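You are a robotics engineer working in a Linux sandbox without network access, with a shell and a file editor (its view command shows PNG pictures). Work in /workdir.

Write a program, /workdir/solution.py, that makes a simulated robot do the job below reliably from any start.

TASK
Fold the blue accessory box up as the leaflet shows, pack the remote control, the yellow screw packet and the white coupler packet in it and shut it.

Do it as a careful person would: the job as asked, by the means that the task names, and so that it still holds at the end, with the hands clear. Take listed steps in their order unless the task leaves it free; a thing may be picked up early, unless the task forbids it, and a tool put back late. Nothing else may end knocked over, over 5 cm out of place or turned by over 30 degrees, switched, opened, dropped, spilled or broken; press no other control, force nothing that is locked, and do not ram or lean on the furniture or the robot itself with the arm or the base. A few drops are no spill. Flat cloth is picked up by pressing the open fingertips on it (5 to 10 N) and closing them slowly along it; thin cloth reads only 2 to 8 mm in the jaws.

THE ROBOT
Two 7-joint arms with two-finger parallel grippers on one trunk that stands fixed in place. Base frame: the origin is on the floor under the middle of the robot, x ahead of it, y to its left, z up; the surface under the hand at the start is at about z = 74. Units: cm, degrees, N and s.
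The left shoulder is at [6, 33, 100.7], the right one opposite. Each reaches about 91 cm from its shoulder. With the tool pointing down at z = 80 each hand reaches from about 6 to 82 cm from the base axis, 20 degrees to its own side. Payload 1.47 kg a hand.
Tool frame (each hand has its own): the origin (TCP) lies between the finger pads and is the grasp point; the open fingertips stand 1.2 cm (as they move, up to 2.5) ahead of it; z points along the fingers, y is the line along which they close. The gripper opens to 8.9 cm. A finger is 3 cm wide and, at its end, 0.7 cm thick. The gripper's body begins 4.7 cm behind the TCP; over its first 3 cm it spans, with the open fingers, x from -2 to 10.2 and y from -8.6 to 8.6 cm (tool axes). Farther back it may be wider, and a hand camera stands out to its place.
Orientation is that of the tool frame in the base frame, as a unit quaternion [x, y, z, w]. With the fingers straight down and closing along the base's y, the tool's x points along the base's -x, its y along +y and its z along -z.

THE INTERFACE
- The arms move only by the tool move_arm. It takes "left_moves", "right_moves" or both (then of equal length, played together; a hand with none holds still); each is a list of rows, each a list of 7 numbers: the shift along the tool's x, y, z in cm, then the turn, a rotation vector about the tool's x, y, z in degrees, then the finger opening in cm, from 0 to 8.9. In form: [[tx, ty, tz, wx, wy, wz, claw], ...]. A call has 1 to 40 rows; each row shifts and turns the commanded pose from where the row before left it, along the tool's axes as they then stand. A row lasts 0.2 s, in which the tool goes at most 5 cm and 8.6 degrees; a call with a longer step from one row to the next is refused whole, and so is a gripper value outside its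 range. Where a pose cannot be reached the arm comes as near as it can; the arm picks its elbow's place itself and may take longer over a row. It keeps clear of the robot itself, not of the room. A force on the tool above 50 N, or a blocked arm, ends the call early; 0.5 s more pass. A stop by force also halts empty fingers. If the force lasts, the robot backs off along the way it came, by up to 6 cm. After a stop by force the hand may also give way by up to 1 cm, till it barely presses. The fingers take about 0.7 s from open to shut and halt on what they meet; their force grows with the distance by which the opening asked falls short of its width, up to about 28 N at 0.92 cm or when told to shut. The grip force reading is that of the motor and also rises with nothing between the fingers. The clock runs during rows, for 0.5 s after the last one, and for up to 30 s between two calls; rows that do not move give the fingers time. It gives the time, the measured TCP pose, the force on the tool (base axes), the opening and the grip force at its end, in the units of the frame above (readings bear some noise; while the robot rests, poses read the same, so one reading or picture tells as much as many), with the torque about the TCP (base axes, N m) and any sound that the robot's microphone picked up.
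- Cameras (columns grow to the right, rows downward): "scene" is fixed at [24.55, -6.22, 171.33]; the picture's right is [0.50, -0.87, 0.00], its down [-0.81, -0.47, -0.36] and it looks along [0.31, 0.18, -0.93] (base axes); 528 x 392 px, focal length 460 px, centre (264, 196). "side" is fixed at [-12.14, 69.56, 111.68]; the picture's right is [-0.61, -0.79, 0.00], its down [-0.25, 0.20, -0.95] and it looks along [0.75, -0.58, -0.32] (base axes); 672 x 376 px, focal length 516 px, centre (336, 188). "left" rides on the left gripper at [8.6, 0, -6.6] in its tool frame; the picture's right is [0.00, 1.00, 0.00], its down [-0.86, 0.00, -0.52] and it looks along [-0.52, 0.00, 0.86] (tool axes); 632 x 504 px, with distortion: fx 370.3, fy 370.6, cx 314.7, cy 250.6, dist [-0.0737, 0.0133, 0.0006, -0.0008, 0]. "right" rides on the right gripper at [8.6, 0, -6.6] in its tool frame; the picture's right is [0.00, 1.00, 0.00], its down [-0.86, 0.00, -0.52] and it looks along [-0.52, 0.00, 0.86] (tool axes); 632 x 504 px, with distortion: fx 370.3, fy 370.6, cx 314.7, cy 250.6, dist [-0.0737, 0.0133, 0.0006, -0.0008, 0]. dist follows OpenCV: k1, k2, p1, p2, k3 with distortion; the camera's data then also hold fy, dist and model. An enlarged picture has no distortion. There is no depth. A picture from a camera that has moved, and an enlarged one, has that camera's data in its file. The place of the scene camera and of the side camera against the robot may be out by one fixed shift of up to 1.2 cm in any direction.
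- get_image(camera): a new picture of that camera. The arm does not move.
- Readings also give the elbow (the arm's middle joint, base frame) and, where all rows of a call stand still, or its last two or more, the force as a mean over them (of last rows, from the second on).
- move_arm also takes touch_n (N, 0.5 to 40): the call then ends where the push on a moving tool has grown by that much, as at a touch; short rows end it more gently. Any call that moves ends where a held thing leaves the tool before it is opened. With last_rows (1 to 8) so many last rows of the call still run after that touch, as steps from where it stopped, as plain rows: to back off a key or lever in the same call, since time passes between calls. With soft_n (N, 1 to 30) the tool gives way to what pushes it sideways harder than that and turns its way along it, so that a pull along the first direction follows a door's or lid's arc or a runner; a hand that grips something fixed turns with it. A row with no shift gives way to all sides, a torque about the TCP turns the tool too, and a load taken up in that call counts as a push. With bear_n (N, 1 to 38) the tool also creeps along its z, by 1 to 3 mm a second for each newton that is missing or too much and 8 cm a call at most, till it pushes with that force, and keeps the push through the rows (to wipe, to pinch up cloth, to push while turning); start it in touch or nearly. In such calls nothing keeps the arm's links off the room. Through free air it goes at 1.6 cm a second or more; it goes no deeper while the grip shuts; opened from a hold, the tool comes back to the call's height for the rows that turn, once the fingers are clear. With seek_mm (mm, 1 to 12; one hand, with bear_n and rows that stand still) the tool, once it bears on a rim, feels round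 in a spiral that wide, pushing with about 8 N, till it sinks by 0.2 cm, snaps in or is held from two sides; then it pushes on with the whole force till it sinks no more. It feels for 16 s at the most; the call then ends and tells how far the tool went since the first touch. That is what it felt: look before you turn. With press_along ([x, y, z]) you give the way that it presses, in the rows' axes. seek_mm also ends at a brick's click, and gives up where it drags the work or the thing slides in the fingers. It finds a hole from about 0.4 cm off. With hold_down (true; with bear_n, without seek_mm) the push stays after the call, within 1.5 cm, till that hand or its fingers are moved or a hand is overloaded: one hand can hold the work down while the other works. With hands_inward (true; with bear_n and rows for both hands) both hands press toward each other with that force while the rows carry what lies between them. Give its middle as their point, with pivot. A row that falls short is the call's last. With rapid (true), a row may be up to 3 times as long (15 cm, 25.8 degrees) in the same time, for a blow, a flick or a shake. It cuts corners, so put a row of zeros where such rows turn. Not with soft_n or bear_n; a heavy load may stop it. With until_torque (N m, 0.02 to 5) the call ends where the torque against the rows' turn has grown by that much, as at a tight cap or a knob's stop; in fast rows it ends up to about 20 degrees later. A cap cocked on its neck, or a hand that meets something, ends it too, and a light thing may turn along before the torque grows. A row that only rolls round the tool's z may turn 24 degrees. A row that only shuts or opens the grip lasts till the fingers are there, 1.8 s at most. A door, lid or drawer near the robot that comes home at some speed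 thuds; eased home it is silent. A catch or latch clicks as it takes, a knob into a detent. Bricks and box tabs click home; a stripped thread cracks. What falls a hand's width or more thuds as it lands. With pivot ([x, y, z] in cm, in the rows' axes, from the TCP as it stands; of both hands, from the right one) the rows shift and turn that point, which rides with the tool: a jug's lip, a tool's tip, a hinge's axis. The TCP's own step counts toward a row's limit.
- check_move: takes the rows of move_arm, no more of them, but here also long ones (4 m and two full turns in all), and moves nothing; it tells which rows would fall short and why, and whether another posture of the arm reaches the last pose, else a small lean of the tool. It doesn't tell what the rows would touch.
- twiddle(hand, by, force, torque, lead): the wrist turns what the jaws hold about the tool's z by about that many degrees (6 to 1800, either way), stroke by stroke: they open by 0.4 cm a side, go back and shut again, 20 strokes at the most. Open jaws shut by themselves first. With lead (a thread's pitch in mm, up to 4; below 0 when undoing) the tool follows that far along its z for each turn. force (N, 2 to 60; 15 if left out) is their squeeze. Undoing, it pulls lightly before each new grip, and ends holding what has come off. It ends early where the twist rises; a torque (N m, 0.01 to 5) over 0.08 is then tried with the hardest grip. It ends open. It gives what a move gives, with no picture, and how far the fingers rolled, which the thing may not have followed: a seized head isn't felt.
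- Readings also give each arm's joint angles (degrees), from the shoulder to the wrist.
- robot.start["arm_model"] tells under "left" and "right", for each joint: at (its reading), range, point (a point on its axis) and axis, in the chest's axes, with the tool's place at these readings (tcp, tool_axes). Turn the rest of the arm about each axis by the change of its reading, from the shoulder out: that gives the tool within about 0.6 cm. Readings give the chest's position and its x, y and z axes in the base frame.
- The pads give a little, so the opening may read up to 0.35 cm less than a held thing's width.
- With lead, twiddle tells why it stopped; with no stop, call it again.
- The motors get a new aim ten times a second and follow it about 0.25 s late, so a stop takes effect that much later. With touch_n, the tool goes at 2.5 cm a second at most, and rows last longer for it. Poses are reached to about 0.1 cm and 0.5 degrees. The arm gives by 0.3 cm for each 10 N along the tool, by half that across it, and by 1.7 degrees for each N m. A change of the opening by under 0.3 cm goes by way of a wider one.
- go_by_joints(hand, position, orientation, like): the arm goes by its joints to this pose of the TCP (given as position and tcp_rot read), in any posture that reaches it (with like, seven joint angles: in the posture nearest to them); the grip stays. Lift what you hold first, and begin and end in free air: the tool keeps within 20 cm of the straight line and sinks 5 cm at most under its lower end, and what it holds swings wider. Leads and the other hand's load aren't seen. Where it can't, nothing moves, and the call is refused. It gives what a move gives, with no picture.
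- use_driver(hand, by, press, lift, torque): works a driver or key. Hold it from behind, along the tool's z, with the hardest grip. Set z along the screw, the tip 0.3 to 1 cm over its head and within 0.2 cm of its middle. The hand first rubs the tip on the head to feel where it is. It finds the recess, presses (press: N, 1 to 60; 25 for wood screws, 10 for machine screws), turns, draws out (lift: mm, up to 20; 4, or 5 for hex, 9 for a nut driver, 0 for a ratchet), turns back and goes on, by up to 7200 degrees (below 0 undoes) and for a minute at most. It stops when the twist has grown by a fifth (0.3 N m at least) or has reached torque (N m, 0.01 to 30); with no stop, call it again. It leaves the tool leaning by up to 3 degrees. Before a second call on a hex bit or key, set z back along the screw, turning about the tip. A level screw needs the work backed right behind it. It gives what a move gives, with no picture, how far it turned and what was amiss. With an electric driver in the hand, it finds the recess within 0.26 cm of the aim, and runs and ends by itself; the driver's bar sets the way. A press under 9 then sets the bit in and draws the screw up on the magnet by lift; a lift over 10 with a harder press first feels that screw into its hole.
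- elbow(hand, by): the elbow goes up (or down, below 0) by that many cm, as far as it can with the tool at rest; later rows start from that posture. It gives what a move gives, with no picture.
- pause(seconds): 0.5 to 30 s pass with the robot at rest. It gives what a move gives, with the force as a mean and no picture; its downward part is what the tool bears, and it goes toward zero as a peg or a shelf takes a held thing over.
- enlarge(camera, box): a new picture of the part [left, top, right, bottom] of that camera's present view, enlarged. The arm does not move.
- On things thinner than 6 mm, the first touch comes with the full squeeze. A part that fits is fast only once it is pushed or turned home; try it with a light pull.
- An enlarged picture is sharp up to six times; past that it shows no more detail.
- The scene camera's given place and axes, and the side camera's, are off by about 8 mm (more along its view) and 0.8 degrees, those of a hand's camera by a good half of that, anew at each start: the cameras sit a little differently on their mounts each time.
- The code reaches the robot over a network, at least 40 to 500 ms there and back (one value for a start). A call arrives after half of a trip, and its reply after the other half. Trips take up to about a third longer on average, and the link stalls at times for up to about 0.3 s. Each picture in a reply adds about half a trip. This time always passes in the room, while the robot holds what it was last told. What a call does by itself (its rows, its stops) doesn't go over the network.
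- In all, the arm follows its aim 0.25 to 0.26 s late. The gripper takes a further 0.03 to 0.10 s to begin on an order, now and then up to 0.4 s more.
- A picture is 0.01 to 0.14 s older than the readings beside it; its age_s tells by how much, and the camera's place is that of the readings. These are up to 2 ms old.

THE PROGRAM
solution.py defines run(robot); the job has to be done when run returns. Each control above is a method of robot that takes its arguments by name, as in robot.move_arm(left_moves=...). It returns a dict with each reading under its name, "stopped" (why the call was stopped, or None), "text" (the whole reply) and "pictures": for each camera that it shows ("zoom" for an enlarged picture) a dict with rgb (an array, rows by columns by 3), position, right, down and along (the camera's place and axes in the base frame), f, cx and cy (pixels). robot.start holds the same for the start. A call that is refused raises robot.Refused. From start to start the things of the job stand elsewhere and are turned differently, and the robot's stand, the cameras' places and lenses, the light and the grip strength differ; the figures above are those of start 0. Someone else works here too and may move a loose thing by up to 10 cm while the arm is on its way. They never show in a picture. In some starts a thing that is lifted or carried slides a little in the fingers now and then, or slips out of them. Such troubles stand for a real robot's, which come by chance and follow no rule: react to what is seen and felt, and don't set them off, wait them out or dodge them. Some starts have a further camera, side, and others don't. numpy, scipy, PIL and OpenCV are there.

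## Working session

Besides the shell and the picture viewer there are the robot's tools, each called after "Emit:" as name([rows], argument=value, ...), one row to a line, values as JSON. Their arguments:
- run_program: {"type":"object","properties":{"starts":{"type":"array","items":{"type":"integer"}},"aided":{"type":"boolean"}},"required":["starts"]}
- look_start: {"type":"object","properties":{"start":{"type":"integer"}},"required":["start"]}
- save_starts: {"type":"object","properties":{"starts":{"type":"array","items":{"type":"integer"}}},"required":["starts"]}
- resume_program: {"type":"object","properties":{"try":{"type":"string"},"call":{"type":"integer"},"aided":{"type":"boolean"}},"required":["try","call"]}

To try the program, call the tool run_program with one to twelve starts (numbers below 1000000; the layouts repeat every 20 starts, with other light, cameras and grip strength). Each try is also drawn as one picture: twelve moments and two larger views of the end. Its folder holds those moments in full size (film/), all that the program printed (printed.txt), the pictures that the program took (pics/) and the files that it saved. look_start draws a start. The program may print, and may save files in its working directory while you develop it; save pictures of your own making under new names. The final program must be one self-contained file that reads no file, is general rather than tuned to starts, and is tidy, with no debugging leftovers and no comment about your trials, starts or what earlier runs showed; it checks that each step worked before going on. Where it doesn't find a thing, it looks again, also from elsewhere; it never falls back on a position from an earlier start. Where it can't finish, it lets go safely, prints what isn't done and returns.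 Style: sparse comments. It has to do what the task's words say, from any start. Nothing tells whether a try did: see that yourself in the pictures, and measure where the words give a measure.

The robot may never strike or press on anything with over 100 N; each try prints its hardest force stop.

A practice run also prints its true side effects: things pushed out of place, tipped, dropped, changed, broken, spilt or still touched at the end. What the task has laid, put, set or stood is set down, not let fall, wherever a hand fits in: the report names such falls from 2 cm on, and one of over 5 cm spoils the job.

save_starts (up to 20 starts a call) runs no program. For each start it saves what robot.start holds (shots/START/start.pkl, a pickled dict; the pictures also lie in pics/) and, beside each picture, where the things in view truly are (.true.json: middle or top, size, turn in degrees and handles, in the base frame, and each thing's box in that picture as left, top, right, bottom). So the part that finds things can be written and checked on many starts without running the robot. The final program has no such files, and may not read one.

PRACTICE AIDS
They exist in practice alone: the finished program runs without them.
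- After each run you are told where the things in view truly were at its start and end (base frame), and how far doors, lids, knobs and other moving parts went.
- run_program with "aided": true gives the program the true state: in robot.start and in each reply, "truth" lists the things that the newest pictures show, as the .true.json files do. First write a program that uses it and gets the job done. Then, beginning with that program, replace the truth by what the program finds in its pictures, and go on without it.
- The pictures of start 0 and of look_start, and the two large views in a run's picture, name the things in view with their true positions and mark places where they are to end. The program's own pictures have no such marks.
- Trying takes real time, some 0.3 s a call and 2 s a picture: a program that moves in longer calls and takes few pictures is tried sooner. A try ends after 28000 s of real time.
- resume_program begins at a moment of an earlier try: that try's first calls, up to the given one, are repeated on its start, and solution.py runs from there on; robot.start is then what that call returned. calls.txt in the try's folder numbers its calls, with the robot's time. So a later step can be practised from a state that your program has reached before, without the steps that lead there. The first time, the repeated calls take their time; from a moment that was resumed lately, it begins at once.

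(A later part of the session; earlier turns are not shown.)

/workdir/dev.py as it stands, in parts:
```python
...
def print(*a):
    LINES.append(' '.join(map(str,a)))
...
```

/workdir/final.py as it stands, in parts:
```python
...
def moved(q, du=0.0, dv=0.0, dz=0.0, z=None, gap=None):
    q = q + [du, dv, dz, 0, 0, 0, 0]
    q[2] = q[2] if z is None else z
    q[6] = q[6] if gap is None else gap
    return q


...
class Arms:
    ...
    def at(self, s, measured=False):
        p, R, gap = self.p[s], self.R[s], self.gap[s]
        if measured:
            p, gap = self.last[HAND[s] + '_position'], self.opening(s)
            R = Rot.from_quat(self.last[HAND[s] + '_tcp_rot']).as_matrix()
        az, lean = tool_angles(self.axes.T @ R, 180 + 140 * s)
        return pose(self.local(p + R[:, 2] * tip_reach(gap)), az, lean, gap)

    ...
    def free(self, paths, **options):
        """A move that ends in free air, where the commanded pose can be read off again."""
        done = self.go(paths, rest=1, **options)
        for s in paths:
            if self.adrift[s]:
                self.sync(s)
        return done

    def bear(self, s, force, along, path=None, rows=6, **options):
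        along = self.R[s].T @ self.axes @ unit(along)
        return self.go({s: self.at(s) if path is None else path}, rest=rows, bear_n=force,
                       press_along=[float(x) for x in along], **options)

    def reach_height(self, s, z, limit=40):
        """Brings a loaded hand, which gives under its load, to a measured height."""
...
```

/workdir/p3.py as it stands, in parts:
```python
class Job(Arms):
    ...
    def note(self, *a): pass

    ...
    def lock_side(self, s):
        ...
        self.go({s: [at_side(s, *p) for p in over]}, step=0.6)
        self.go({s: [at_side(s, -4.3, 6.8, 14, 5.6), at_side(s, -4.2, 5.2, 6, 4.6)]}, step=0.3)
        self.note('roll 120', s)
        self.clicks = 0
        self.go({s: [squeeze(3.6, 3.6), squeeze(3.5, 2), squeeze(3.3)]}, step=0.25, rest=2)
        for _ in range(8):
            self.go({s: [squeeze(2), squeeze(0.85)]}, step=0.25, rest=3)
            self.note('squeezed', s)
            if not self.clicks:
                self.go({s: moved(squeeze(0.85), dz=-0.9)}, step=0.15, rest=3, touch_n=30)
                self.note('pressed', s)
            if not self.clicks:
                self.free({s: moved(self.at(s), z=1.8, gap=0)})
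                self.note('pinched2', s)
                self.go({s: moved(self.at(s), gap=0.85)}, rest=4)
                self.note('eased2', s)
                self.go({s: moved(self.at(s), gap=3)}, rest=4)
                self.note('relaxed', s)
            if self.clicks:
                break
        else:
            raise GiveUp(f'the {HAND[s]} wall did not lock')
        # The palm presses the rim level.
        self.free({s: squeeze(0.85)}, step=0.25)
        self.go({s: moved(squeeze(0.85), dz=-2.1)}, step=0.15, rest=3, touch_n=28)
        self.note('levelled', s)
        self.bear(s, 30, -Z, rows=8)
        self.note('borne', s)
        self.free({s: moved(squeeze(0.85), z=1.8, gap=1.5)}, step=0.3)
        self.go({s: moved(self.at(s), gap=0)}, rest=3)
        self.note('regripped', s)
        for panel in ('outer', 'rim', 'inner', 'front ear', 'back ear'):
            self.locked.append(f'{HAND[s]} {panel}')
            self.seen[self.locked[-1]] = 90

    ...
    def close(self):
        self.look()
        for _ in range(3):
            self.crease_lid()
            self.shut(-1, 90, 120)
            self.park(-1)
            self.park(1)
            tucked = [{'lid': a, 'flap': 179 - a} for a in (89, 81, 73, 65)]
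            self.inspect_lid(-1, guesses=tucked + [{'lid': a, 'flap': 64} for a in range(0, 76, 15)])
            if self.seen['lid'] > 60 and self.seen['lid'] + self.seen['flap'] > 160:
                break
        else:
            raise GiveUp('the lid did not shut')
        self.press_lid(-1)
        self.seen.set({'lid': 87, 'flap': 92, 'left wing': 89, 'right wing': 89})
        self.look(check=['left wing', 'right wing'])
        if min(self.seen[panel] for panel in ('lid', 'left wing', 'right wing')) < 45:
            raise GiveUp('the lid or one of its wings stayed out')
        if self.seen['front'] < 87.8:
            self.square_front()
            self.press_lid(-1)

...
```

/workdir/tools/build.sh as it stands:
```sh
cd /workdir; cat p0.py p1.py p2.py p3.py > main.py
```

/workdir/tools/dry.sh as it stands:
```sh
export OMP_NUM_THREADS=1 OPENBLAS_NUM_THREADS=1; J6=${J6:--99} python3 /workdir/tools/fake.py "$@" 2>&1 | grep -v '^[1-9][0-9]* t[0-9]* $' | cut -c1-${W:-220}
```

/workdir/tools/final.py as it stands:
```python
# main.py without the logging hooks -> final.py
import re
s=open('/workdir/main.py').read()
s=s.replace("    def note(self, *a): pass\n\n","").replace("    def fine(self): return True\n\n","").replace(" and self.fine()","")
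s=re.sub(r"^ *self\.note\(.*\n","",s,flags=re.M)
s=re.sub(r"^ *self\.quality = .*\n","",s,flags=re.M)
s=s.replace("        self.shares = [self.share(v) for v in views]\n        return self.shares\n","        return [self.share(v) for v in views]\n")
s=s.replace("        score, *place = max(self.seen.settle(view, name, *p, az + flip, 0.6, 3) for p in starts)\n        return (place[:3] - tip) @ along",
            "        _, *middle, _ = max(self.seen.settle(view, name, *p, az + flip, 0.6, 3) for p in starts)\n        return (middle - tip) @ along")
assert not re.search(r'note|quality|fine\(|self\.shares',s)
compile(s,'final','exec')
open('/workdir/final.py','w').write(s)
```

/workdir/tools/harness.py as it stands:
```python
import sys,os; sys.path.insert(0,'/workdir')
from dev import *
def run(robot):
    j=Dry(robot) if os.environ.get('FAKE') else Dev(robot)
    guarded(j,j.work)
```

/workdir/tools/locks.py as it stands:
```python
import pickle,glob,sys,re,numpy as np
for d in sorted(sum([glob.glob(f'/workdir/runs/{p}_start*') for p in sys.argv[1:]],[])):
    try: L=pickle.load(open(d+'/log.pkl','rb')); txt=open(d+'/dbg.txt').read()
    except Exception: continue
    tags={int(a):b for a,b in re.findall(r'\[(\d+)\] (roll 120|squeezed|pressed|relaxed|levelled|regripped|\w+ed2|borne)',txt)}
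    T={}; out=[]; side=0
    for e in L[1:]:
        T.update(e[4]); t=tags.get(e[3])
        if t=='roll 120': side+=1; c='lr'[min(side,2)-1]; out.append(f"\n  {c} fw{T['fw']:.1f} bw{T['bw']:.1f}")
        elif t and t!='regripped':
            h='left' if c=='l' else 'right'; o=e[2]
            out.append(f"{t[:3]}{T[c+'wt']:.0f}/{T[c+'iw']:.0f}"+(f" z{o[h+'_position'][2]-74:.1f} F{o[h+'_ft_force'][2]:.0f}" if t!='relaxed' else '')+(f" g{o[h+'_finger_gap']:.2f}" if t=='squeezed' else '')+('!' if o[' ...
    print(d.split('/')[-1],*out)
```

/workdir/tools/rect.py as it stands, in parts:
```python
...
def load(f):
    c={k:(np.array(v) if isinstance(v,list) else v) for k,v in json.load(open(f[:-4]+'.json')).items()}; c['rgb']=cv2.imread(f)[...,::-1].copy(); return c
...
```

```bash
cd /workdir; cp tools/final_057.py solution.py; python tools/locks.py 060 | sed 's/CLICK CLICK/CC/g; s/ z[0-9.]*//g'; python - <<'E'
import pickle,glob,re
for d in sorted(glob.glob('/workdir/runs/060_start*')):
    L=pickle.load(open(d+'/log.pkl','rb')); txt=open(d+'/dbg.txt').read()
    fw=[(e[3],e[4]['fw']) for e in L[1:] if 'fw' in e[4]]
    n=int(re.findall(r'\[(\d+)\] squared',txt)[0])
    print(d[-7:],[(e[3],e[1].get('bear_n'),re.findall(r'\d+ N',e[2]['stopped'])) for e in L[1:] if e[2]['stopped'] and 'left the tool' not in e[2]['stopped'] and 'as was asked' not in e[2]['stopped']],'forced' if 'FORCED' in txt else 'SEEN',[f for k,f in fw if n-1<=k<=n+1],fw[-1][1])
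E
```

```text
060_start52 
  l fw88.9 bw87.1 squ69/109 F1 g1.06 | pre69/110 F7! | pin70/110 F-3 | eas78/102 F1 | rel78/101 | squ80/100 F-1 g0.95 | pre88/92 F26 CC | lev91/89 F9! | bor94/86 F12! | 
  r fw87.7 bw85.7 squ69/109 F7 g1.12 | pre69/109 F11 | pin70/110 F-4 | eas78/102 F1 | rel79/101 | squ80/100 F1 g0.96 CC | lev87/94 F3! | bor89/91 F29 |
060_start73 
  l fw89.7 bw87.8 squ76/104 F0 g0.91 | pre81/100 F2! CC | lev83/97 F2! | bor92/89 F6! | 
  r fw89.3 bw87.2 squ71/109 F5 g0.97 | pre80/100 F17 CC | lev92/88 F2! | bor92/88 F31 |
060_start74 
  l fw88.6 bw87.7 squ72/108 F1 g0.97 | pre85/96 F2! | lev86/94 F7! | bor93/87 F7! | 
  r fw88.2 bw87.2 squ82/99 F1 g0.94 CC | lev90/90 F3! | bor92/88 F30 |
060_start75 
  l fw88.5 bw89.0 squ69/109 F2 g1.14 | pre69/110 F9! | pin70/110 F-4 | eas78/102 F1 | rel80/99 CC | lev92/88 F4! | bor94/86 F14! | 
  r fw88.3 bw88.7 squ69/109 F4 g1.09 | pre69/110 F15 | pin70/110 F-1 | eas79/101 F1 | rel79/100 | squ80/100 F-0 g0.96 CC | lev87/93 F3! | bor89/92 F30 |
060_start76 
  l fw88.8 bw88.1 squ69/109 F4 g1.09 | pre69/109 F14! | pin70/110 F-4 | eas79/101 F4 | rel80/100 | squ80/100 F2 g0.95 CC | lev81/100 F-2! | bor90/91 F-0! | 
  r fw88.4 bw87.6 squ69/109 F4 g1.12 | pre69/109 F13 | pin71/110 F-3 | eas76/104 F-1 | rel78/102 | squ79/101 F-1 g0.96 | pre81/99 F5 CC | lev88/92 F4! | bor90/90 F28 |
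060_start77 
  l fw88.3 bw87.6 squ69/110 F-0 g1.10 | pre69/110 F7! | pin70/110 F-3 | eas79/102 F3 | rel79/100 | squ80/100 F0 g0.97 | pre89/91 F24 CC | lev91/90 F5! | bor94/86 F12! | 
  r fw87.3 bw86.0 squ69/110 F4 g1.04 | pre81/100 F19 CC | lev89/92 F2! | bor89/91 F28 |
060_start78 
  l fw89.3 bw86.7 squ69/109 F-1 g1.13 | pre69/110 F7! | pin70/110 F-3 | eas78/102 F1 | rel79/101 | squ80/100 F-0 g0.97 | pre90/90 F26 CC | lev92/88 F5! | bor94/87 F16! | 
  r fw88.1 bw85.0 squ71/109 F2 g0.99 | pre81/99 F8 CC | lev88/92 F2! | bor90/90 F30 |
060_start79 
  l fw88.6 bw88.7 squ72/108 F0 g0.97 | pre92/89 F28 | lev92/89 F8! | bor94/86 F14! | 
  r fw87.7 bw87.6 squ69/109 F1 g1.11 | pre69/109 F10 | pin71/109 F-3 | eas79/101 F-0 | rel80/100 | squ80/100 F0 g0.94 CC | lev90/90 F1! | bor93/88 F31 |
start52 [(22, 26, ['50 N']), (190, 30, ['64 N'])] forced [89.3, 89.3, 89.3] 89.3
start73 [(181, 30, ['52 N'])] forced [89.4, 89.4, 89.4] 89.4
start74 [(185, 30, ['59 N'])] forced [89.3, 89.3, 89.3] 89.3
start75 [(33, None, ['50 N']), (208, 30, ['56 N'])] forced [87.1, 89.3, 89.3] 89.2
start76 [(189, 30, ['53 N'])] forced [88.6, 89.3, 89.3] 89.3
start77 [(183, 30, ['58 N'])] forced [89.3, 89.3, 89.3] 89.3
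start78 [(183, 30, ['62 N'])] forced [89.3, 89.3, 89.3] 89.3
start79 [(183, 30, ['55 N'])] forced [87.4, 89.3, 89.3] 89.3
```

```bash
cd /workdir && python - <<'E'
s=open('p3.py').read()
s=s.replace("        self.bear(s, 30, -Z, rows=8)\n        self.note('borne', s)","        self.reach_height(s, 0, 24)\n        self.note('borne', s)")
s=s.replace("if self.seen['front'] < 87.8:","if self.seen['front'] < 88.5:")
s=s.replace("""            if not self.clicks:
                self.free({s: moved(self.at(s), z=1.8, gap=0)})
""","""            # A hard pinch brings the tabs over their slots, and they drop in as it eases.
            if not self.clicks:
                self.free({s: moved(self.at(s), z=1.8, gap=0)})
""")
open('p3.py','w').write(s)
E
sh tools/build.sh && cp tools/harness.py solution.py && sh tools/dry.sh all; python tools/final.py && cp final.py solution.py && diff tools/final_057.py solution.py
```

```text
0 t764 
8 t771 front_wall:672 0.9 wrist/wrist
12 t767 front_wall:672 1.0 wrist/wrist
15 t779 front_wall:672 1.1 wrist/wrist
901c901
<         for _ in range(3):
---
>         for _ in range(8):
904a905
>             # A hard pinch brings the tabs over their slots, and they drop in as it eases.
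906a908
>                 self.go({s: moved(self.at(s), gap=0.85)}, rest=4)
914a917
>         self.reach_height(s, 0, 24)
1187a1191,1202
>     def square_front(self):
>         """Squeezes the box between both hands, which stands a leaning front wall up against the flap."""
>         def beside(s, off, z=5.6):
>             return pose([s * (HALF_U + 1.65 + off), 0, z], mirror(360, s), (8 * s, 25 * s))
> 
>         self.free({s: [moved(beside(s, 2, 18), dv=14 * s), beside(s, 2, 13), beside(s, 1.8, 9), beside(s, 1.8)] for s in HAND})
>         self.go({s: beside(s, -1) for s in HAND}, step=0.1, touch_n=10)
>         self.free({s: [beside(s, 1.8), beside(s, 2, 13)] for s in HAND}, step=1.5)
>         for s in HAND:
>             self.park(s)
>         self.look()
> 
1233a1249,1251
>         if self.seen['front'] < 88.5:
>             self.square_front()
>             self.press_lid(-1)
```

Emit:
run_program(starts=[112,113,114,115,116,117,118,119,120,126,127,130])

```text
start 112: the program ran to its end; ended at 815 s after 363 calls; force stops 0; side effects: none; picture: runs/061_start112/film.png
truly, at the start (base frame, cm): blue accessory box middle [46.1, 20.2, 74.1], turned -104.0 degrees; remote control middle [61.0, -3.4, 75.8], turned -90.0 degrees; blue accessory box inside top [46.4, 20.1, 74.3], turned -104.0 degrees; yellow screw packet middle [61.0, -10.8, 75.8], turned -90.0 degrees; white coupler packet middle [61.0, -18.3, 75.8], turned -90.0 degrees; blue accessory box right inner wall middle [40.8, -0.6, 74.1], turned to 0.0 degrees (shut 90.0, open 0.0); blue accessory box right wall top middle [41.8, 3.2, 74.1], turned to 0.0 degrees (shut 90.0, open 0.0); goods board middle [60.0, -10.8, 74.5], turned -90.0 degrees; blue accessory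 box back wall middle [55.6, 17.8, 74.1], turned to -0.0 degrees (shut 90.0, open 0.0); blue accessory box left outer wall middle [49.4, 33.3, 74.1], turned to 0.0 degrees (shut 90.0, open 0.0); blue accessory box left back ear middle [58.4, 29.7, 74.1], turned to 0.0 degrees (shut 90.0, open 0.0); blue accessory box front wall middle [36.6, 22.6, 74.1], turned to 0.0 degrees (shut 90.0, open 0.0); blue accessory box right outer wall middle [42.7, 7.1, 74.1], turned to 0.0 degrees (shut 90.0, open 0.0); blue accessory box left wall top middle [50.4, 37.1, 74.1], turned to 0.0 degrees (shut 90.0, open 0.0); blue accessory box right back ear middle [52.4, 5.9, 74.1], turned to 0.0 degrees (shut 90.0, open 0.0); blue accessory box left front ear middle [39.7, 34.4, 74.1], turned to -0.0 degrees (shut 90.0, open 0.0)
truly, at the end (base frame, cm): blue accessory box middle [42.0, 14.7, 74.1], turned -93.0 degrees; remote control middle [42.4, 14.5, 75.1], turned -93.0 degrees; blue accessory box inside top [42.4, 14.7, 74.3], turned -93.0 degrees; yellow screw packet middle [43.0, 20.4, 75.1], turned -101.0 degrees; white coupler packet middle [42.2, 8.8, 75.1], turned -84.0 degrees; red t-shirt middle [42.0, -37.0, 77.3]; grey washing basket middle [43.0, -37.6, 76.0], turned -90.0 degrees; blue accessory box left wall top middle [42.6, 24.2, 81.5], turned to 89.6 degrees (shut 90.0, open 0.0); blue accessory box left front ear middle [39.2, 24.4, 77.7], turned to 89.5 degrees (shut 90.0, open 0.0); blue accessory box left outer wall middle [42.6, 24.5, 77.8], turned to 89.6 degrees (shut 90.0, open 0.0); blue accessory box left lid wing middle [42.6, 23.4, 78.6], turned to 89.2 degrees (shut 90.0, open 0.0); blue accessory box left inner wall middle [42.6, 23.8, 77.9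], turned to 89.9 degrees (shut 90.0, open 0.0); blue accessory box left back ear middle [45.9, 24.0, 77.6], turned to 89.6 degrees (shut 90.0, open 0.0); blue accessory box lid middle [42.1, 14.7, 81.3], turned to 90.1 degrees (shut 90.0, open 0.0); goods board middle [60.0, -10.8, 74.5], turned -90.0 degrees; blue accessory box tuck flap middle [36.2, 15.0, 77.9], turned to 89.6 degrees (shut 90.0, open 0.0)
truly, parts that move: blue accessory box right inner wall turns from 90 (shut) to 0 (open) degrees: 0 at the start, 0 to 109.7 on the way, 88.9 at the end; blue accessory box right wall top turns from 90 (shut) to 0 (open) degrees: 0 at the start, -0.1 to 99.2 on the way, 90.5 at the end; blue accessory box back wall turns from 90 (shut) to 0 (open) degrees: -0 at the start, -0.1 to 136.6 on the way, 91 at the end; blue accessory box left outer wall turns from 90 (shut) to 0 (open) degrees: 0 at the start, -1.4 to 90.3 on the way, 89.6 at the end; blue accessory box left back ear turns from 90 (shut) to 0 (open) degrees: 0 at the start, -0.2 to 151.9 on the way, 89.6 at the end; blue accessory box front wall turns from 90 (shut) to 0 (open) degrees: 0 at the start, -25 to 134.9 on the way, 89.2 at the end; blue accessory box right outer wall turns from 90 (shut) to 0 (open) degrees: 0 at the start, -0.8 to 90.3 on the way, 89.6 at the end; blue accessory box left wall top turns from 90 (shut) to 0 (open) degrees: 0 at the start, 0 to 99.2 on the way, 89.6 at the end
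The box is folded, packed and shut.

start 113: the program ran to its end; ended at 867 s after 359 calls; force stops 1, the hardest at 50 N; side effects: none; picture: runs/061_start113/film.png
truly, at the start (base frame, cm): blue accessory box middle [47.6, 11.8, 74.1], turned -99.0 degrees; remote control middle [66.0, -13.4, 75.8], turned -90.0 degrees; blue accessory box inside top [48.0, 11.7, 74.3], turned -99.0 degrees; yellow screw packet middle [66.0, -20.8, 75.8], turned -90.0 degrees; white coupler packet middle [66.0, -28.3, 75.8], turned -90.0 degrees; blue accessory box front wall middle [38.0, 13.3, 74.1], turned to 0.0 degrees (shut 90.0, open 0.0); blue accessory box left front ear middle [40.0, 25.4, 74.1], turned to -0.0 degrees (shut 90.0, open 0.0); blue accessory box left outer wall middle [49.8, 25.1, 74.1], turned to 0.0 degrees (shut 90.0, open 0.0); blue accessory box left wall top middle [50.4, 29.1, 74.1], turned to 0.0 degrees (shut 90.0, open 0.0); goods board middle [65.0, -20.8, 74.5], turned -90.0 degrees; blue accessory box back wall middle [57.3, 10.2, 74.1], turned to -0.0 degrees (shut 90.0, open 0.0); red t-shirt middle [47.0, -47.0, 77.3]; blue accessory box right front ear middle [36.2, 1.2, 74.1], turned to -0.0 degrees (shut 90.0, open 0.0); blue accessory box left back ear middle [59.1, 22.4, 74.1], turned to 0.0 degrees (shut 90.0, open 0.0); blue accessory box left inner wall middle [51.0, 32.9, 74.1], turned to 0.0 degrees (shut 90.0, open 0.0); blue accessory box right outer wall middle [45.5, -1.5, 74.1], turned to 0.0 degrees (shut 90.0, open 0.0)
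truly, at the end (base frame, cm): blue accessory box middle [41.8, 13.2, 74.1], turned -90.0 degrees; remote control middle [42.2, 13.1, 75.1], turned -90.0 degrees; blue accessory box inside top [42.2, 13.2, 74.3], turned -90.0 degrees; yellow screw packet middle [42.4, 18.8, 75.1], turned -93.0 degrees; white coupler packet middle [42.1, 7.6, 75.1], turned -90.0 degrees; red t-shirt middle [47.0, -47.0, 77.3]; blue accessory box left wall top middle [41.8, 22.7, 81.5], turned to 83.9 degrees (shut 90.0, open 0.0); grey washing basket middle [48.0, -47.6, 76.0], turned -90.0 degrees; blue accessory box left lid wing middle [41.7, 21.9, 78.9], turned to 89.1 degrees (shut 90.0, open 0.0); blue accessory box left outer wall middle [41.8, 23.0, 77.8], turned to 89.7 degrees (shut 90.0, open 0.0); blue accessory box left front ear middle [38.4, 22.7, 77.7], turned to 89.6 degrees (shut 90.0, open 0.0); blue accessory box left inner wall middle [41.8, 22.3, 77.9], turned to 95.5 degrees (shut 90.0, open 0.0); blue accessory box left back ear middle [45.1, 22.7, 77.6], turned to 89.6 degrees (shut 90.0, open 0.0); goods board middle [65.0, -20.8, 74.5], turned -90.0 degrees; blue accessory box lid middle [41.8, 13.2, 81.6], turned to 87.3 degrees (shut 90.0, open 0.0); blue accessory box right wall top middle [41.8, 3.7, 81.4], turned to 91.2 degrees (shut 90.0, open 0.0)
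truly, parts that move: blue accessory box front wall turns from 90 (shut) to 0 (open) degrees: 0 at the start, -25.4 to 135.3 on the way, 89.3 at the end; blue accessory box left front ear turns from 90 (shut) to 0 (open) degrees: -0 at the start, -1.2 to 166.3 on the way, 89.6 at the end; blue accessory box left outer wall turns from 90 (shut) to 0 (open) degrees: 0 at the start, -1.3 to 90.3 on the way, 89.7 at the end; blue accessory box left wall top turns from 90 (shut) to 0 (open) degrees: 0 at the start, 0 to 99.3 on the way, 83.9 at the end; blue accessory box back wall turns from 90 (shut) to 0 (open) degrees: -0 at the start, -0.1 to 136.6 on the way, 91 at the end; blue accessory box right front ear turns from 90 (shut) to 0 (open) degrees: -0 at the start, -7.4 to 165.8 on the way, 89.6 at the end; blue accessory box left back ear turns from 90 (shut) to 0 (open) degrees: 0 at the start, -0.3 to 154.2 on the way, 89.6 at the end; blue accessory box left inner wall turns from 90 (shut) to 0 (open) degrees: 0 at the start, 0 to 108.3 on the way, 95.5 at the end
The box is folded, packed and shut.

start 114: the program ran to its end; ended at 788 s after 362 calls; force stops 0; side effects: none; picture: runs/061_start114/film.png
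truly, at the start (base frame, cm): blue accessory box middle [43.1, 7.4, 74.1], turned -75.0 degrees; remote control middle [65.6, -12.7, 75.8], turned -92.0 degrees; blue accessory box inside top [43.5, 7.5, 74.3], turned -75.0 degrees; yellow screw packet middle [65.4, -20.1, 75.8], turned -92.0 degrees; white coupler packet middle [65.2, -27.6, 75.8], turned -92.0 degrees; blue accessory box right inner wall middle [48.7, -13.2, 74.1], turned to 0.0 degrees (shut 90.0, open 0.0); blue accessory box right wall top middle [47.7, -9.5, 74.1], turned to 0.0 degrees (shut 90.0, open 0.0); blue accessory box right front ear middle [37.0, -7.0, 74.1], turned to -0.0 degrees (shut 90.0, open 0.0); blue accessory box right outer wall middle [46.6, -5.6, 74.1], turned to 0.0 degrees (shut 90.0, open 0.0); blue accessory box front wall middle [33.7, 4.9, 74.1], turned to 0.0 degrees (shut 90.0, open 0.0); blue accessory box left front ear middle [30.6, 16.7, 74.1], turned to -0.0 degrees (shut 90.0, open 0.0); blue accessory box left outer wall middle [39.6, 20.4, 74.1], turned to 0.0 degrees (shut 90.0, open 0.0); blue accessory box left wall top middle [38.5, 24.3, 74.1], turned to 0.0 degrees (shut 90.0, open 0.0); blue accessory box back wall middle [52.6, 10.0, 74.1], turned to -0.0 degrees (shut 90.0, open 0.0); blue accessory box left back ear middle [49.2, 21.8, 74.1], turned to 0.0 degrees (shut 90.0, open 0.0); blue accessory box left inner wall middle [37.5, 28.1, 74.1], turned to 0.0 degrees (shut 90.0, open 0.0)
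truly, at the end (base frame, cm): blue accessory box middle [42.1, 12.9, 74.1], turned -92.0 degrees; remote control middle [42.5, 12.9, 75.1], turned -92.0 degrees; blue accessory box inside top [42.5, 12.9, 74.3], turned -92.0 degrees; yellow screw packet middle [42.1, 18.5, 75.1], turned -92.0 degrees; white coupler packet middle [41.7, 7.5, 75.1], turned -91.0 degrees; red t-shirt middle [47.0, -47.0, 77.3]; blue accessory box left wall top middle [42.4, 22.4, 81.5], turned to 88.9 degrees (shut 90.0, open 0.0); grey washing basket middle [48.0, -47.6, 76.0], turned -90.0 degrees; blue accessory box left front ear middle [38.9, 22.5, 77.8], turned to 89.5 degrees (shut 90.0, open 0.0); blue accessory box left outer wall middle [42.4, 22.8, 77.8], turned to 89.6 degrees (shut 90.0, open 0.0); blue accessory box left lid wing middle [42.3, 21.6, 78.8], turned to 89.2 degrees (shut 90.0, open 0.0); blue accessory box left inner wall middle [42.3, 22.0, 77.9], turned to 90.5 degrees (shut 90.0, open 0.0); blue accessory box left back ear middle [45.7, 22.3, 77.6], turned to 89.6 degrees (shut 90.0, open 0.0); goods board middle [64.4, -20.0, 74.5], turned -92.0 degrees; blue accessory box lid middle [42.1, 12.9, 81.5], turned to 88.2 degrees (shut 90.0, open 0.0); blue accessory box right wall top middle [41.8, 3.4, 81.5], turned to 88.9 degrees (shut 90.0, open 0.0)
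truly, parts that move: blue accessory box right inner wall turns from 90 (shut) to 0 (open) degrees: 0 at the start, 0 to 109.6 on the way, 90.6 at the end; blue accessory box right wall top turns from 90 (shut) to 0 (open) degrees: 0 at the start, 0 to 93.8 on the way, 88.9 at the end; blue accessory box right front ear turns from 90 (shut) to 0 (open) degrees: -0 at the start, -6 to 166.5 on the way, 89.6 at the end; blue accessory box right outer wall turns from 90 (shut) to 0 (open) degrees: 0 at the start, -0.7 to 90.3 on the way, 89.6 at the end; blue accessory box front wall turns from 90 (shut) to 0 (open) degrees: 0 at the start, -24.8 to 135.3 on the way, 88.2 at the end; blue accessory box left front ear turns from 90 (shut) to 0 (open) degrees: -0 at the start, -1.3 to 163.6 on the way, 89.5 at the end; blue accessory box left outer wall turns from 90 (shut) to 0 (open) degrees: 0 at the start, -1.3 to 90.3 on the way, 89.6 at the end; blue accessory box left wall top turns from 90 (shut) to 0 (open) degrees: 0 at the start, 0 to 99.4 on the way, 88.9 at the end
The box is folded, packed and shut.

start 115: the program ran to its end; ended at 933 s after 380 calls; force stops 1, the hardest at 50 N; side effects: none; picture: runs/061_start115/film.png
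truly, at the start (base frame, cm): blue accessory box middle [42.2, 22.9, 74.1], turned -101.0 degrees; remote control middle [58.8, -6.2, 75.8], turned 2.0 degrees; blue accessory box inside top [42.6, 22.9, 74.3], turned -101.0 degrees; yellow screw packet middle [66.2, -5.9, 75.8], turned 2.0 degrees; white coupler packet middle [73.7, -5.6, 75.8], turned 2.0 degrees; blue accessory box front wall middle [32.6, 24.8, 74.1], turned to 0.0 degrees (shut 90.0, open 0.0); blue accessory box back wall middle [51.8, 21.1, 74.1], turned to -0.0 degrees (shut 90.0, open 0.0); goods board middle [66.2, -6.9, 74.5], turned 2.0 degrees; blue accessory box right outer wall middle [39.7, 9.7, 74.1], turned to 0.0 degrees (shut 90.0, open 0.0); blue accessory box right front ear middle [30.4, 12.7, 74.1], turned to -0.0 degrees (shut 90.0, open 0.0); blue accessory box left outer wall middle [44.7, 36.2, 74.1], turned to 0.0 degrees (shut 90.0, open 0.0); blue accessory box left front ear middle [35.0, 36.8, 74.1], turned to -0.0 degrees (shut 90.0, open 0.0); blue accessory box right back ear middle [49.4, 9.1, 74.1], turned to 0.0 degrees (shut 90.0, open 0.0); blue accessory box right wall top middle [38.9, 5.8, 74.1], turned to 0.0 degrees (shut 90.0, open 0.0); blue accessory box left back ear middle [54.0, 33.2, 74.1], turned to 0.0 degrees (shut 90.0, open 0.0); blue accessory box right inner wall middle [38.2, 1.9, 74.1], turned to 0.0 degrees (shut 90.0, open 0.0)
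truly, at the end (base frame, cm): blue accessory box middle [42.5, 16.1, 74.1], turned -93.0 degrees; remote control middle [43.0, 16.2, 75.1], turned -92.0 degrees; blue accessory box inside top [42.9, 16.1, 74.3], turned -93.0 degrees; yellow screw packet middle [43.0, 21.8, 75.1], turned -93.0 degrees; white coupler packet middle [42.5, 10.6, 75.1], turned -90.0 degrees; red t-shirt middle [42.0, -32.0, 77.3]; grey washing basket middle [43.0, -32.6, 76.0], turned -90.0 degrees; blue accessory box left wall top middle [43.0, 25.7, 81.4], turned to 92.0 degrees (shut 90.0, open 0.0); blue accessory box left front ear middle [39.5, 25.8, 77.8], turned to 89.6 degrees (shut 90.0, open 0.0); blue accessory box left lid wing middle [42.9, 24.9, 78.8], turned to 89.2 degrees (shut 90.0, open 0.0); blue accessory box left outer wall middle [43.0, 26.0, 77.8], turned to 89.6 degrees (shut 90.0, open 0.0); blue accessory box left inner wall middle [42.9, 25.3, 77.8], turned to 87.4 degrees (shut 90.0, open 0.0); blue accessory box left back ear middle [46.3, 25.5, 77.6], turned to 89.6 degrees (shut 90.0, open 0.0); blue accessory box lid middle [42.5, 16.1, 81.5], turned to 88.4 degrees (shut 90.0, open 0.0); blue accessory box tuck flap middle [36.6, 16.4, 78.2], turned to 91.1 degrees (shut 90.0, open 0.0); blue accessory box front wall middle [36.2, 16.4, 77.8], turned to 87.8 degrees (shut 90.0, open 0.0)
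truly, parts that move: blue accessory box front wall turns from 90 (shut) to 0 (open) degrees: 0 at the start, -25.4 to 135.3 on the way, 87.8 at the end; blue accessory box back wall turns from 90 (shut) to 0 (open) degrees: -0 at the start, -0.1 to 136.4 on the way, 91 at the end; blue accessory box right outer wall turns from 90 (shut) to 0 (open) degrees: 0 at the start, -0.7 to 90.3 on the way, 89.6 at the end; blue accessory box right front ear turns from 90 (shut) to 0 (open) degrees: -0 at the start, -7.1 to 167.5 on the way, 89.6 at the end; blue accessory box left outer wall turns from 90 (shut) to 0 (open) degrees: 0 at the start, -1 to 90.3 on the way, 89.6 at the end; blue accessory box left front ear turns from 90 (shut) to 0 (open) degrees: -0 at the start, -1.3 to 164.8 on the way, 89.6 at the end; blue accessory box right back ear turns from 90 (shut) to 0 (open) degrees: 0 at the start, 0 to 155.3 on the way, 89.6 at the end; blue accessory box right wall top turns from 90 (shut) to 0 (open) degrees: 0 at the start, 0 to 99.5 on the way, 89.3 at the end
The box is folded, packed and shut.

start 116: the program ran to its end; ended at 802 s after 355 calls; force stops 0; side effects: none; picture: runs/061_start116/film.png
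truly, at the start (base frame, cm): blue accessory box middle [46.0, 14.9, 74.1], turned -101.0 degrees; remote control middle [69.0, -8.0, 75.8], turned -88.0 degrees; blue accessory box inside top [46.4, 14.9, 74.3], turned -101.0 degrees; yellow screw packet middle [69.3, -15.4, 75.8], turned -88.0 degrees; white coupler packet middle [69.6, -22.9, 75.8], turned -88.0 degrees; blue accessory box left back ear middle [57.8, 25.2, 74.1], turned to 0.0 degrees (shut 90.0, open 0.0); blue accessory box left outer wall middle [48.5, 28.2, 74.1], turned to 0.0 degrees (shut 90.0, open 0.0); blue accessory box left lid wing middle [67.2, 22.6, 74.1], turned to 0.0 degrees (shut 90.0, open 0.0); blue accessory box left wall top middle [49.2, 32.1, 74.1], turned to 0.0 degrees (shut 90.0, open 0.0); blue accessory box back wall middle [55.6, 13.1, 74.1], turned to -0.0 degrees (shut 90.0, open 0.0); blue accessory box left inner wall middle [50.0, 36.0, 74.1], turned to 0.0 degrees (shut 90.0, open 0.0); blue accessory box lid middle [65.1, 11.3, 74.1], turned to -0.0 degrees (shut 90.0, open 0.0); blue accessory box left front ear middle [38.8, 28.8, 74.1], turned to -0.0 degrees (shut 90.0, open 0.0); blue accessory box front wall middle [36.4, 16.8, 74.1], turned to 0.0 degrees (shut 90.0, open 0.0); blue accessory box tuck flap middle [74.2, 9.6, 74.1], turned to -0.0 degrees (shut 90.0, open 0.0); blue accessory box right back ear middle [53.2, 1.1, 74.1], turned to 0.0 degrees (shut 90.0, open 0.0)
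truly, at the end (base frame, cm): blue accessory box middle [42.0, 14.7, 74.1], turned -92.0 degrees; remote control middle [42.4, 14.8, 75.1], turned -92.0 degrees; blue accessory box inside top [42.4, 14.7, 74.3], turned -92.0 degrees; yellow screw packet middle [42.4, 20.4, 75.1], turned -92.0 degrees; white coupler packet middle [41.9, 9.3, 75.1], turned -91.0 degrees; red t-shirt middle [47.0, -42.0, 77.3]; blue accessory box left wall top middle [42.3, 24.2, 81.5], turned to 89.5 degrees (shut 90.0, open 0.0); grey washing basket middle [48.0, -42.6, 76.0], turned -90.0 degrees; blue accessory box left front ear middle [38.8, 24.3, 77.7], turned to 89.6 degrees (shut 90.0, open 0.0); blue accessory box left outer wall middle [42.3, 24.5, 77.8], turned to 89.6 degrees (shut 90.0, open 0.0); blue accessory box left lid wing middle [42.2, 23.4, 78.8], turned to 89.2 degrees (shut 90.0, open 0.0); blue accessory box left inner wall middle [42.3, 23.8, 77.9], turned to 90.0 degrees (shut 90.0, open 0.0); blue accessory box left back ear middle [45.6, 24.1, 77.6], turned to 89.6 degrees (shut 90.0, open 0.0); blue accessory box lid middle [42.0, 14.7, 81.5], turned to 88.1 degrees (shut 90.0, open 0.0); blue accessory box tuck flap middle [36.0, 14.9, 78.3], turned to 91.5 degrees (shut 90.0, open 0.0); blue accessory box front wall middle [35.7, 14.9, 77.8], turned to 88.7 degrees (shut 90.0, open 0.0)
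truly, parts that move: blue accessory box left back ear turns from 90 (shut) to 0 (open) degrees: 0 at the start, -0.2 to 151.8 on the way, 89.6 at the end; blue accessory box left outer wall turns from 90 (shut) to 0 (open) degrees: 0 at the start, -1.3 to 90.3 on the way, 89.6 at the end; blue accessory box left lid wing turns from 90 (shut) to 0 (open) degrees: 0 at the start, 0 to 163.3 on the way, 89.2 at the end; blue accessory box left wall top turns from 90 (shut) to 0 (open) degrees: 0 at the start, 0 to 97.3 on the way, 89.5 at the end; blue accessory box back wall turns from 90 (shut) to 0 (open) degrees: -0 at the start, -0.1 to 136.5 on the way, 91 at the end; blue accessory box left inner wall turns from 90 (shut) to 0 (open) degrees: 0 at the start, 0 to 108.8 on the way, 90 at the end; blue accessory box lid turns from 90 (shut) to 0 (open) degrees: -0 at the start, -4.1 to 88.1 on the way, 88.1 at the end; blue accessory box left front ear turns from 90 (shut) to 0 (open) degrees: -0 at the start, -1.3 to 166.3 on the way, 89.6 at the end
The box is folded, packed and shut.

start 117: the program ran to its end; ended at 785 s after 355 calls; force stops 0; side effects: none; picture: runs/061_start117/film.png
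truly, at the start (base frame, cm): blue accessory box middle [40.3, 14.9, 74.1], turned -84.0 degrees; remote control middle [56.3, -10.8, 75.8], turned 13.0 degrees; blue accessory box inside top [40.7, 15.0, 74.3], turned -84.0 degrees; yellow screw packet middle [63.5, -9.2, 75.8], turned 13.0 degrees; white coupler packet middle [70.8, -7.5, 75.8], turned 13.0 degrees; blue accessory box right inner wall middle [42.5, -6.4, 74.1], turned to 0.0 degrees (shut 90.0, open 0.0); blue accessory box right wall top middle [42.1, -2.5, 74.1], turned to 0.0 degrees (shut 90.0, open 0.0); blue accessory box right outer wall middle [41.7, 1.5, 74.1], turned to 0.0 degrees (shut 90.0, open 0.0); blue accessory box right back ear middle [51.1, 3.7, 74.1], turned to 0.0 degrees (shut 90.0, open 0.0); blue accessory box left outer wall middle [38.9, 28.4, 74.1], turned to 0.0 degrees (shut 90.0, open 0.0); goods board middle [63.7, -10.1, 74.5], turned 13.0 degrees; blue accessory box right front ear middle [31.9, 1.8, 74.1], turned to -0.0 degrees (shut 90.0, open 0.0); blue accessory box left back ear middle [48.7, 28.1, 74.1], turned to 0.0 degrees (shut 90.0, open 0.0); blue accessory box left wall top middle [38.5, 32.3, 74.1], turned to 0.0 degrees (shut 90.0, open 0.0); blue accessory box back wall middle [50.1, 15.9, 74.1], turned to -0.0 degrees (shut 90.0, open 0.0); red t-shirt middle [42.0, -37.0, 77.3]
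truly, at the end (base frame, cm): blue accessory box middle [41.8, 16.1, 74.1], turned -91.0 degrees; remote control middle [42.1, 15.9, 75.1], turned -91.0 degrees; blue accessory box inside top [42.2, 16.1, 74.3], turned -91.0 degrees; yellow screw packet middle [42.1, 21.5, 75.1], turned -93.0 degrees; white coupler packet middle [42.2, 10.4, 75.1], turned -80.0 degrees; red t-shirt middle [42.0, -37.0, 77.3]; grey washing basket middle [43.0, -37.6, 76.0], turned -90.0 degrees; blue accessory box left wall top middle [41.9, 25.7, 81.5], turned to 88.0 degrees (shut 90.0, open 0.0); blue accessory box left lid wing middle [41.9, 24.9, 78.7], turned to 89.2 degrees (shut 90.0, open 0.0); blue accessory box left outer wall middle [41.9, 26.0, 77.8], turned to 89.6 degrees (shut 90.0, open 0.0); blue accessory box left front ear middle [38.4, 25.7, 77.7], turned to 89.6 degrees (shut 90.0, open 0.0); blue accessory box left inner wall middle [41.9, 25.3, 77.9], turned to 91.4 degrees (shut 90.0, open 0.0); blue accessory box left back ear middle [45.2, 25.6, 77.6], turned to 89.6 degrees (shut 90.0, open 0.0); blue accessory box lid middle [41.8, 16.1, 81.5], turned to 88.6 degrees (shut 90.0, open 0.0); blue accessory box tuck flap middle [35.9, 16.2, 78.2], turned to 91.0 degrees (shut 90.0, open 0.0); blue accessory box front wall middle [35.5, 16.2, 77.8], turned to 88.8 degrees (shut 90.0, open 0.0)
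truly, parts that move: blue accessory box right inner wall turns from 90 (shut) to 0 (open) degrees: 0 at the start, 0 to 109.6 on the way, 89.5 at the end; blue accessory box right wall top turns from 90 (shut) to 0 (open) degrees: 0 at the start, 0 to 93.1 on the way, 89.9 at the end; blue accessory box right outer wall turns from 90 (shut) to 0 (open) degrees: 0 at the start, -0.7 to 90.3 on the way, 89.6 at the end; blue accessory box right back ear turns from 90 (shut) to 0 (open) degrees: 0 at the start, 0 to 153.3 on the way, 89.6 at the end; blue accessory box left outer wall turns from 90 (shut) to 0 (open) degrees: 0 at the start, -1.3 to 90.3 on the way, 89.6 at the end; blue accessory box right front ear turns from 90 (shut) to 0 (open) degrees: -0 at the start, -4.6 to 165.8 on the way, 89.5 at the end; blue accessory box left back ear turns from 90 (shut) to 0 (open) degrees: 0 at the start, -0.2 to 148.9 on the way, 89.6 at the end; blue accessory box left wall top turns from 90 (shut) to 0 (open) degrees: 0 at the start, 0 to 98.1 on the way, 88 at the end
The box is folded, packed and shut.

start 118: the program ran to its end; ended at 865 s after 363 calls; force stops 0; side effects: none; picture: runs/061_start118/film.png
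truly, at the start (base frame, cm): blue accessory box middle [36.8, 17.4, 74.1], turned -76.0 degrees; remote control middle [59.8, 2.0, 75.8], turned -93.0 degrees; blue accessory box inside top [37.2, 17.5, 74.3], turned -76.0 degrees; yellow screw packet middle [59.4, -5.4, 75.8], turned -93.0 degrees; white coupler packet middle [59.1, -12.9, 75.8], turned -93.0 degrees; blue accessory box right inner wall middle [41.9, -3.4, 74.1], turned to 0.0 degrees (shut 90.0, open 0.0); goods board middle [58.5, -5.3, 74.5], turned -93.0 degrees; blue accessory box right wall top middle [41.0, 0.4, 74.1], turned to 0.0 degrees (shut 90.0, open 0.0); blue accessory box left outer wall middle [33.6, 30.5, 74.1], turned to 0.0 degrees (shut 90.0, open 0.0); blue accessory box left back ear middle [43.3, 31.6, 74.1], turned to 0.0 degrees (shut 90.0, open 0.0); blue accessory box back wall middle [46.4, 19.7, 74.1], turned to -0.0 degrees (shut 90.0, open 0.0); blue accessory box left wall top middle [32.7, 34.4, 74.1], turned to 0.0 degrees (shut 90.0, open 0.0); blue accessory box right outer wall middle [40.0, 4.3, 74.1], turned to 0.0 degrees (shut 90.0, open 0.0); blue accessory box right back ear middle [49.1, 7.8, 74.1], turned to 0.0 degrees (shut 90.0, open 0.0); blue accessory box left front ear middle [24.5, 27.0, 74.1], turned to -0.0 degrees (shut 90.0, open 0.0); blue accessory box left inner wall middle [31.8, 38.2, 74.1], turned to 0.0 degrees (shut 90.0, open 0.0)
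truly, at the end (base frame, cm): blue accessory box middle [42.1, 15.0, 74.1], turned -92.0 degrees; remote control middle [42.6, 15.0, 75.1], turned -92.0 degrees; blue accessory box inside top [42.5, 15.0, 74.3], turned -92.0 degrees; yellow screw packet middle [42.0, 20.8, 75.1], turned -93.0 degrees; white coupler packet middle [42.0, 9.3, 75.1], turned -90.0 degrees; red t-shirt middle [42.0, -32.0, 77.3]; grey washing basket middle [43.0, -32.6, 76.0], turned -90.0 degrees; blue accessory box left wall top middle [42.5, 24.5, 81.5], turned to 86.5 degrees (shut 90.0, open 0.0); blue accessory box left lid wing middle [42.4, 23.8, 78.9], turned to 89.1 degrees (shut 90.0, open 0.0); blue accessory box left front ear middle [39.0, 24.6, 77.7], turned to 89.6 degrees (shut 90.0, open 0.0); blue accessory box left outer wall middle [42.5, 24.9, 77.8], turned to 89.6 degrees (shut 90.0, open 0.0); blue accessory box left inner wall middle [42.4, 24.2, 77.9], turned to 93.0 degrees (shut 90.0, open 0.0); blue accessory box left back ear middle [45.8, 24.4, 77.6], turned to 89.6 degrees (shut 90.0, open 0.0); blue accessory box lid middle [42.2, 15.0, 81.6], turned to 87.5 degrees (shut 90.0, open 0.0); blue accessory box tuck flap middle [36.2, 15.2, 78.4], turned to 92.1 degrees (shut 90.0, open 0.0); blue accessory box front wall middle [35.9, 15.2, 77.8], turned to 89.3 degrees (shut 90.0, open 0.0)
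truly, parts that move: blue accessory box right inner wall turns from 90 (shut) to 0 (open) degrees: 0 at the start, 0 to 109.8 on the way, 86.8 at the end; blue accessory box right wall top turns from 90 (shut) to 0 (open) degrees: 0 at the start, 0 to 99.5 on the way, 92.7 at the end; blue accessory box left outer wall turns from 90 (shut) to 0 (open) degrees: 0 at the start, -0.9 to 90.3 on the way, 89.6 at the end; blue accessory box left back ear turns from 90 (shut) to 0 (open) degrees: 0 at the start, -0.3 to 147.6 on the way, 89.6 at the end; blue accessory box back wall turns from 90 (shut) to 0 (open) degrees: -0 at the start, -0.1 to 136.3 on the way, 91 at the end; blue accessory box left wall top turns from 90 (shut) to 0 (open) degrees: 0 at the start, 0 to 99.4 on the way, 86.5 at the end; blue accessory box right outer wall turns from 90 (shut) to 0 (open) degrees: 0 at the start, -1.2 to 90.3 on the way, 89.6 at the end; blue accessory box right back ear turns from 90 (shut) to 0 (open) degrees: 0 at the start, 0 to 152.1 on the way, 89.6 at the end
The box is folded, packed and shut.

start 119: the program ran to its end; ended at 792 s after 360 calls; force stops 1, the hardest at 54 N; side effects: none; picture: runs/061_start119/film.png
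truly, at the start (base frame, cm): blue accessory box middle [44.0, 15.1, 74.1], turned -77.0 degrees; remote control middle [69.3, -9.9, 75.8], turned -95.0 degrees; blue accessory box inside top [44.3, 15.2, 74.3], turned -77.0 degrees; yellow screw packet middle [68.6, -17.2, 75.8], turned -95.0 degrees; white coupler packet middle [67.9, -24.7, 75.8], turned -95.0 degrees; goods board middle [67.6, -17.1, 74.5], turned -95.0 degrees; blue accessory box left outer wall middle [40.8, 28.3, 74.1], turned to 0.0 degrees (shut 90.0, open 0.0); blue accessory box left back ear middle [50.5, 29.3, 74.1], turned to 0.0 degrees (shut 90.0, open 0.0); blue accessory box back wall middle [53.5, 17.4, 74.1], turned to -0.0 degrees (shut 90.0, open 0.0); blue accessory box left wall top middle [39.9, 32.1, 74.1], turned to 0.0 degrees (shut 90.0, open 0.0); blue accessory box left front ear middle [31.7, 24.8, 74.1], turned to -0.0 degrees (shut 90.0, open 0.0); blue accessory box front wall middle [34.4, 12.9, 74.1], turned to 0.0 degrees (shut 90.0, open 0.0); blue accessory box left inner wall middle [39.0, 35.9, 74.1], turned to 0.0 degrees (shut 90.0, open 0.0); blue accessory box right inner wall middle [48.9, -5.7, 74.1], turned to 0.0 degrees (shut 90.0, open 0.0); blue accessory box left lid wing middle [60.2, 30.8, 74.1], turned to 0.0 degrees (shut 90.0, open 0.0); blue accessory box lid middle [62.9, 19.6, 74.1], turned to 0.0 degrees (shut 90.0, open 0.0)
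truly, at the end (base frame, cm): blue accessory box middle [42.0, 15.0, 74.1], turned -91.0 degrees; remote control middle [42.3, 15.0, 75.1], turned -91.0 degrees; blue accessory box inside top [42.4, 15.0, 74.3], turned -91.0 degrees; yellow screw packet middle [42.7, 20.8, 75.1], turned -93.0 degrees; white coupler packet middle [42.2, 9.2, 75.1], turned -90.0 degrees; blue accessory box left wall top middle [42.2, 24.5, 81.5], turned to 89.8 degrees (shut 90.0, open 0.0); red t-shirt middle [47.0, -47.0, 77.3]; blue accessory box left front ear middle [38.8, 24.6, 77.7], turned to 89.6 degrees (shut 90.0, open 0.0); blue accessory box left outer wall middle [42.2, 24.9, 77.8], turned to 89.6 degrees (shut 90.0, open 0.0); blue accessory box left lid wing middle [42.2, 23.8, 78.7], turned to 89.2 degrees (shut 90.0, open 0.0); blue accessory box left inner wall middle [42.2, 24.2, 77.9], turned to 89.6 degrees (shut 90.0, open 0.0); blue accessory box left back ear middle [45.5, 24.5, 77.6], turned to 89.6 degrees (shut 90.0, open 0.0); grey washing basket middle [48.0, -47.6, 76.0], turned -90.0 degrees; blue accessory box lid middle [42.0, 15.0, 81.5], turned to 88.6 degrees (shut 90.0, open 0.0); blue accessory box tuck flap middle [36.1, 15.2, 78.2], turned to 91.1 degrees (shut 90.0, open 0.0); blue accessory box front wall middle [35.8, 15.2, 77.8], turned to 89.3 degrees (shut 90.0, open 0.0)
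truly, parts that move: blue accessory box left outer wall turns from 90 (shut) to 0 (open) degrees: 0 at the start, -0.9 to 90.3 on the way, 89.6 at the end; blue accessory box left back ear turns from 90 (shut) to 0 (open) degrees: 0 at the start, -0.1 to 152 on the way, 89.6 at the end; blue accessory box back wall turns from 90 (shut) to 0 (open) degrees: -0 at the start, -0.1 to 136 on the way, 91 at the end; blue accessory box left wall top turns from 90 (shut) to 0 (open) degrees: 0 at the start, 0 to 99.3 on the way, 89.8 at the end; blue accessory box left front ear turns from 90 (shut) to 0 (open) degrees: -0 at the start, -0.4 to 167.4 on the way, 89.6 at the end; blue accessory box front wall turns from 90 (shut) to 0 (open) degrees: 0 at the start, -24.3 to 134.5 on the way, 89.3 at the end; blue accessory box left inner wall turns from 90 (shut) to 0 (open) degrees: 0 at the start, 0 to 110.3 on the way, 89.6 at the end; blue accessory box right inner wall turns from 90 (shut) to 0 (open) degrees: 0 at the start, 0 to 109.5 on the way, 88.1 at the end
The box is folded, packed and shut.

start 120: the program ran to its end; ended at 768 s after 354 calls; force stops 1, the hardest at 50 N; side effects: none; picture: runs/061_start120/film.png
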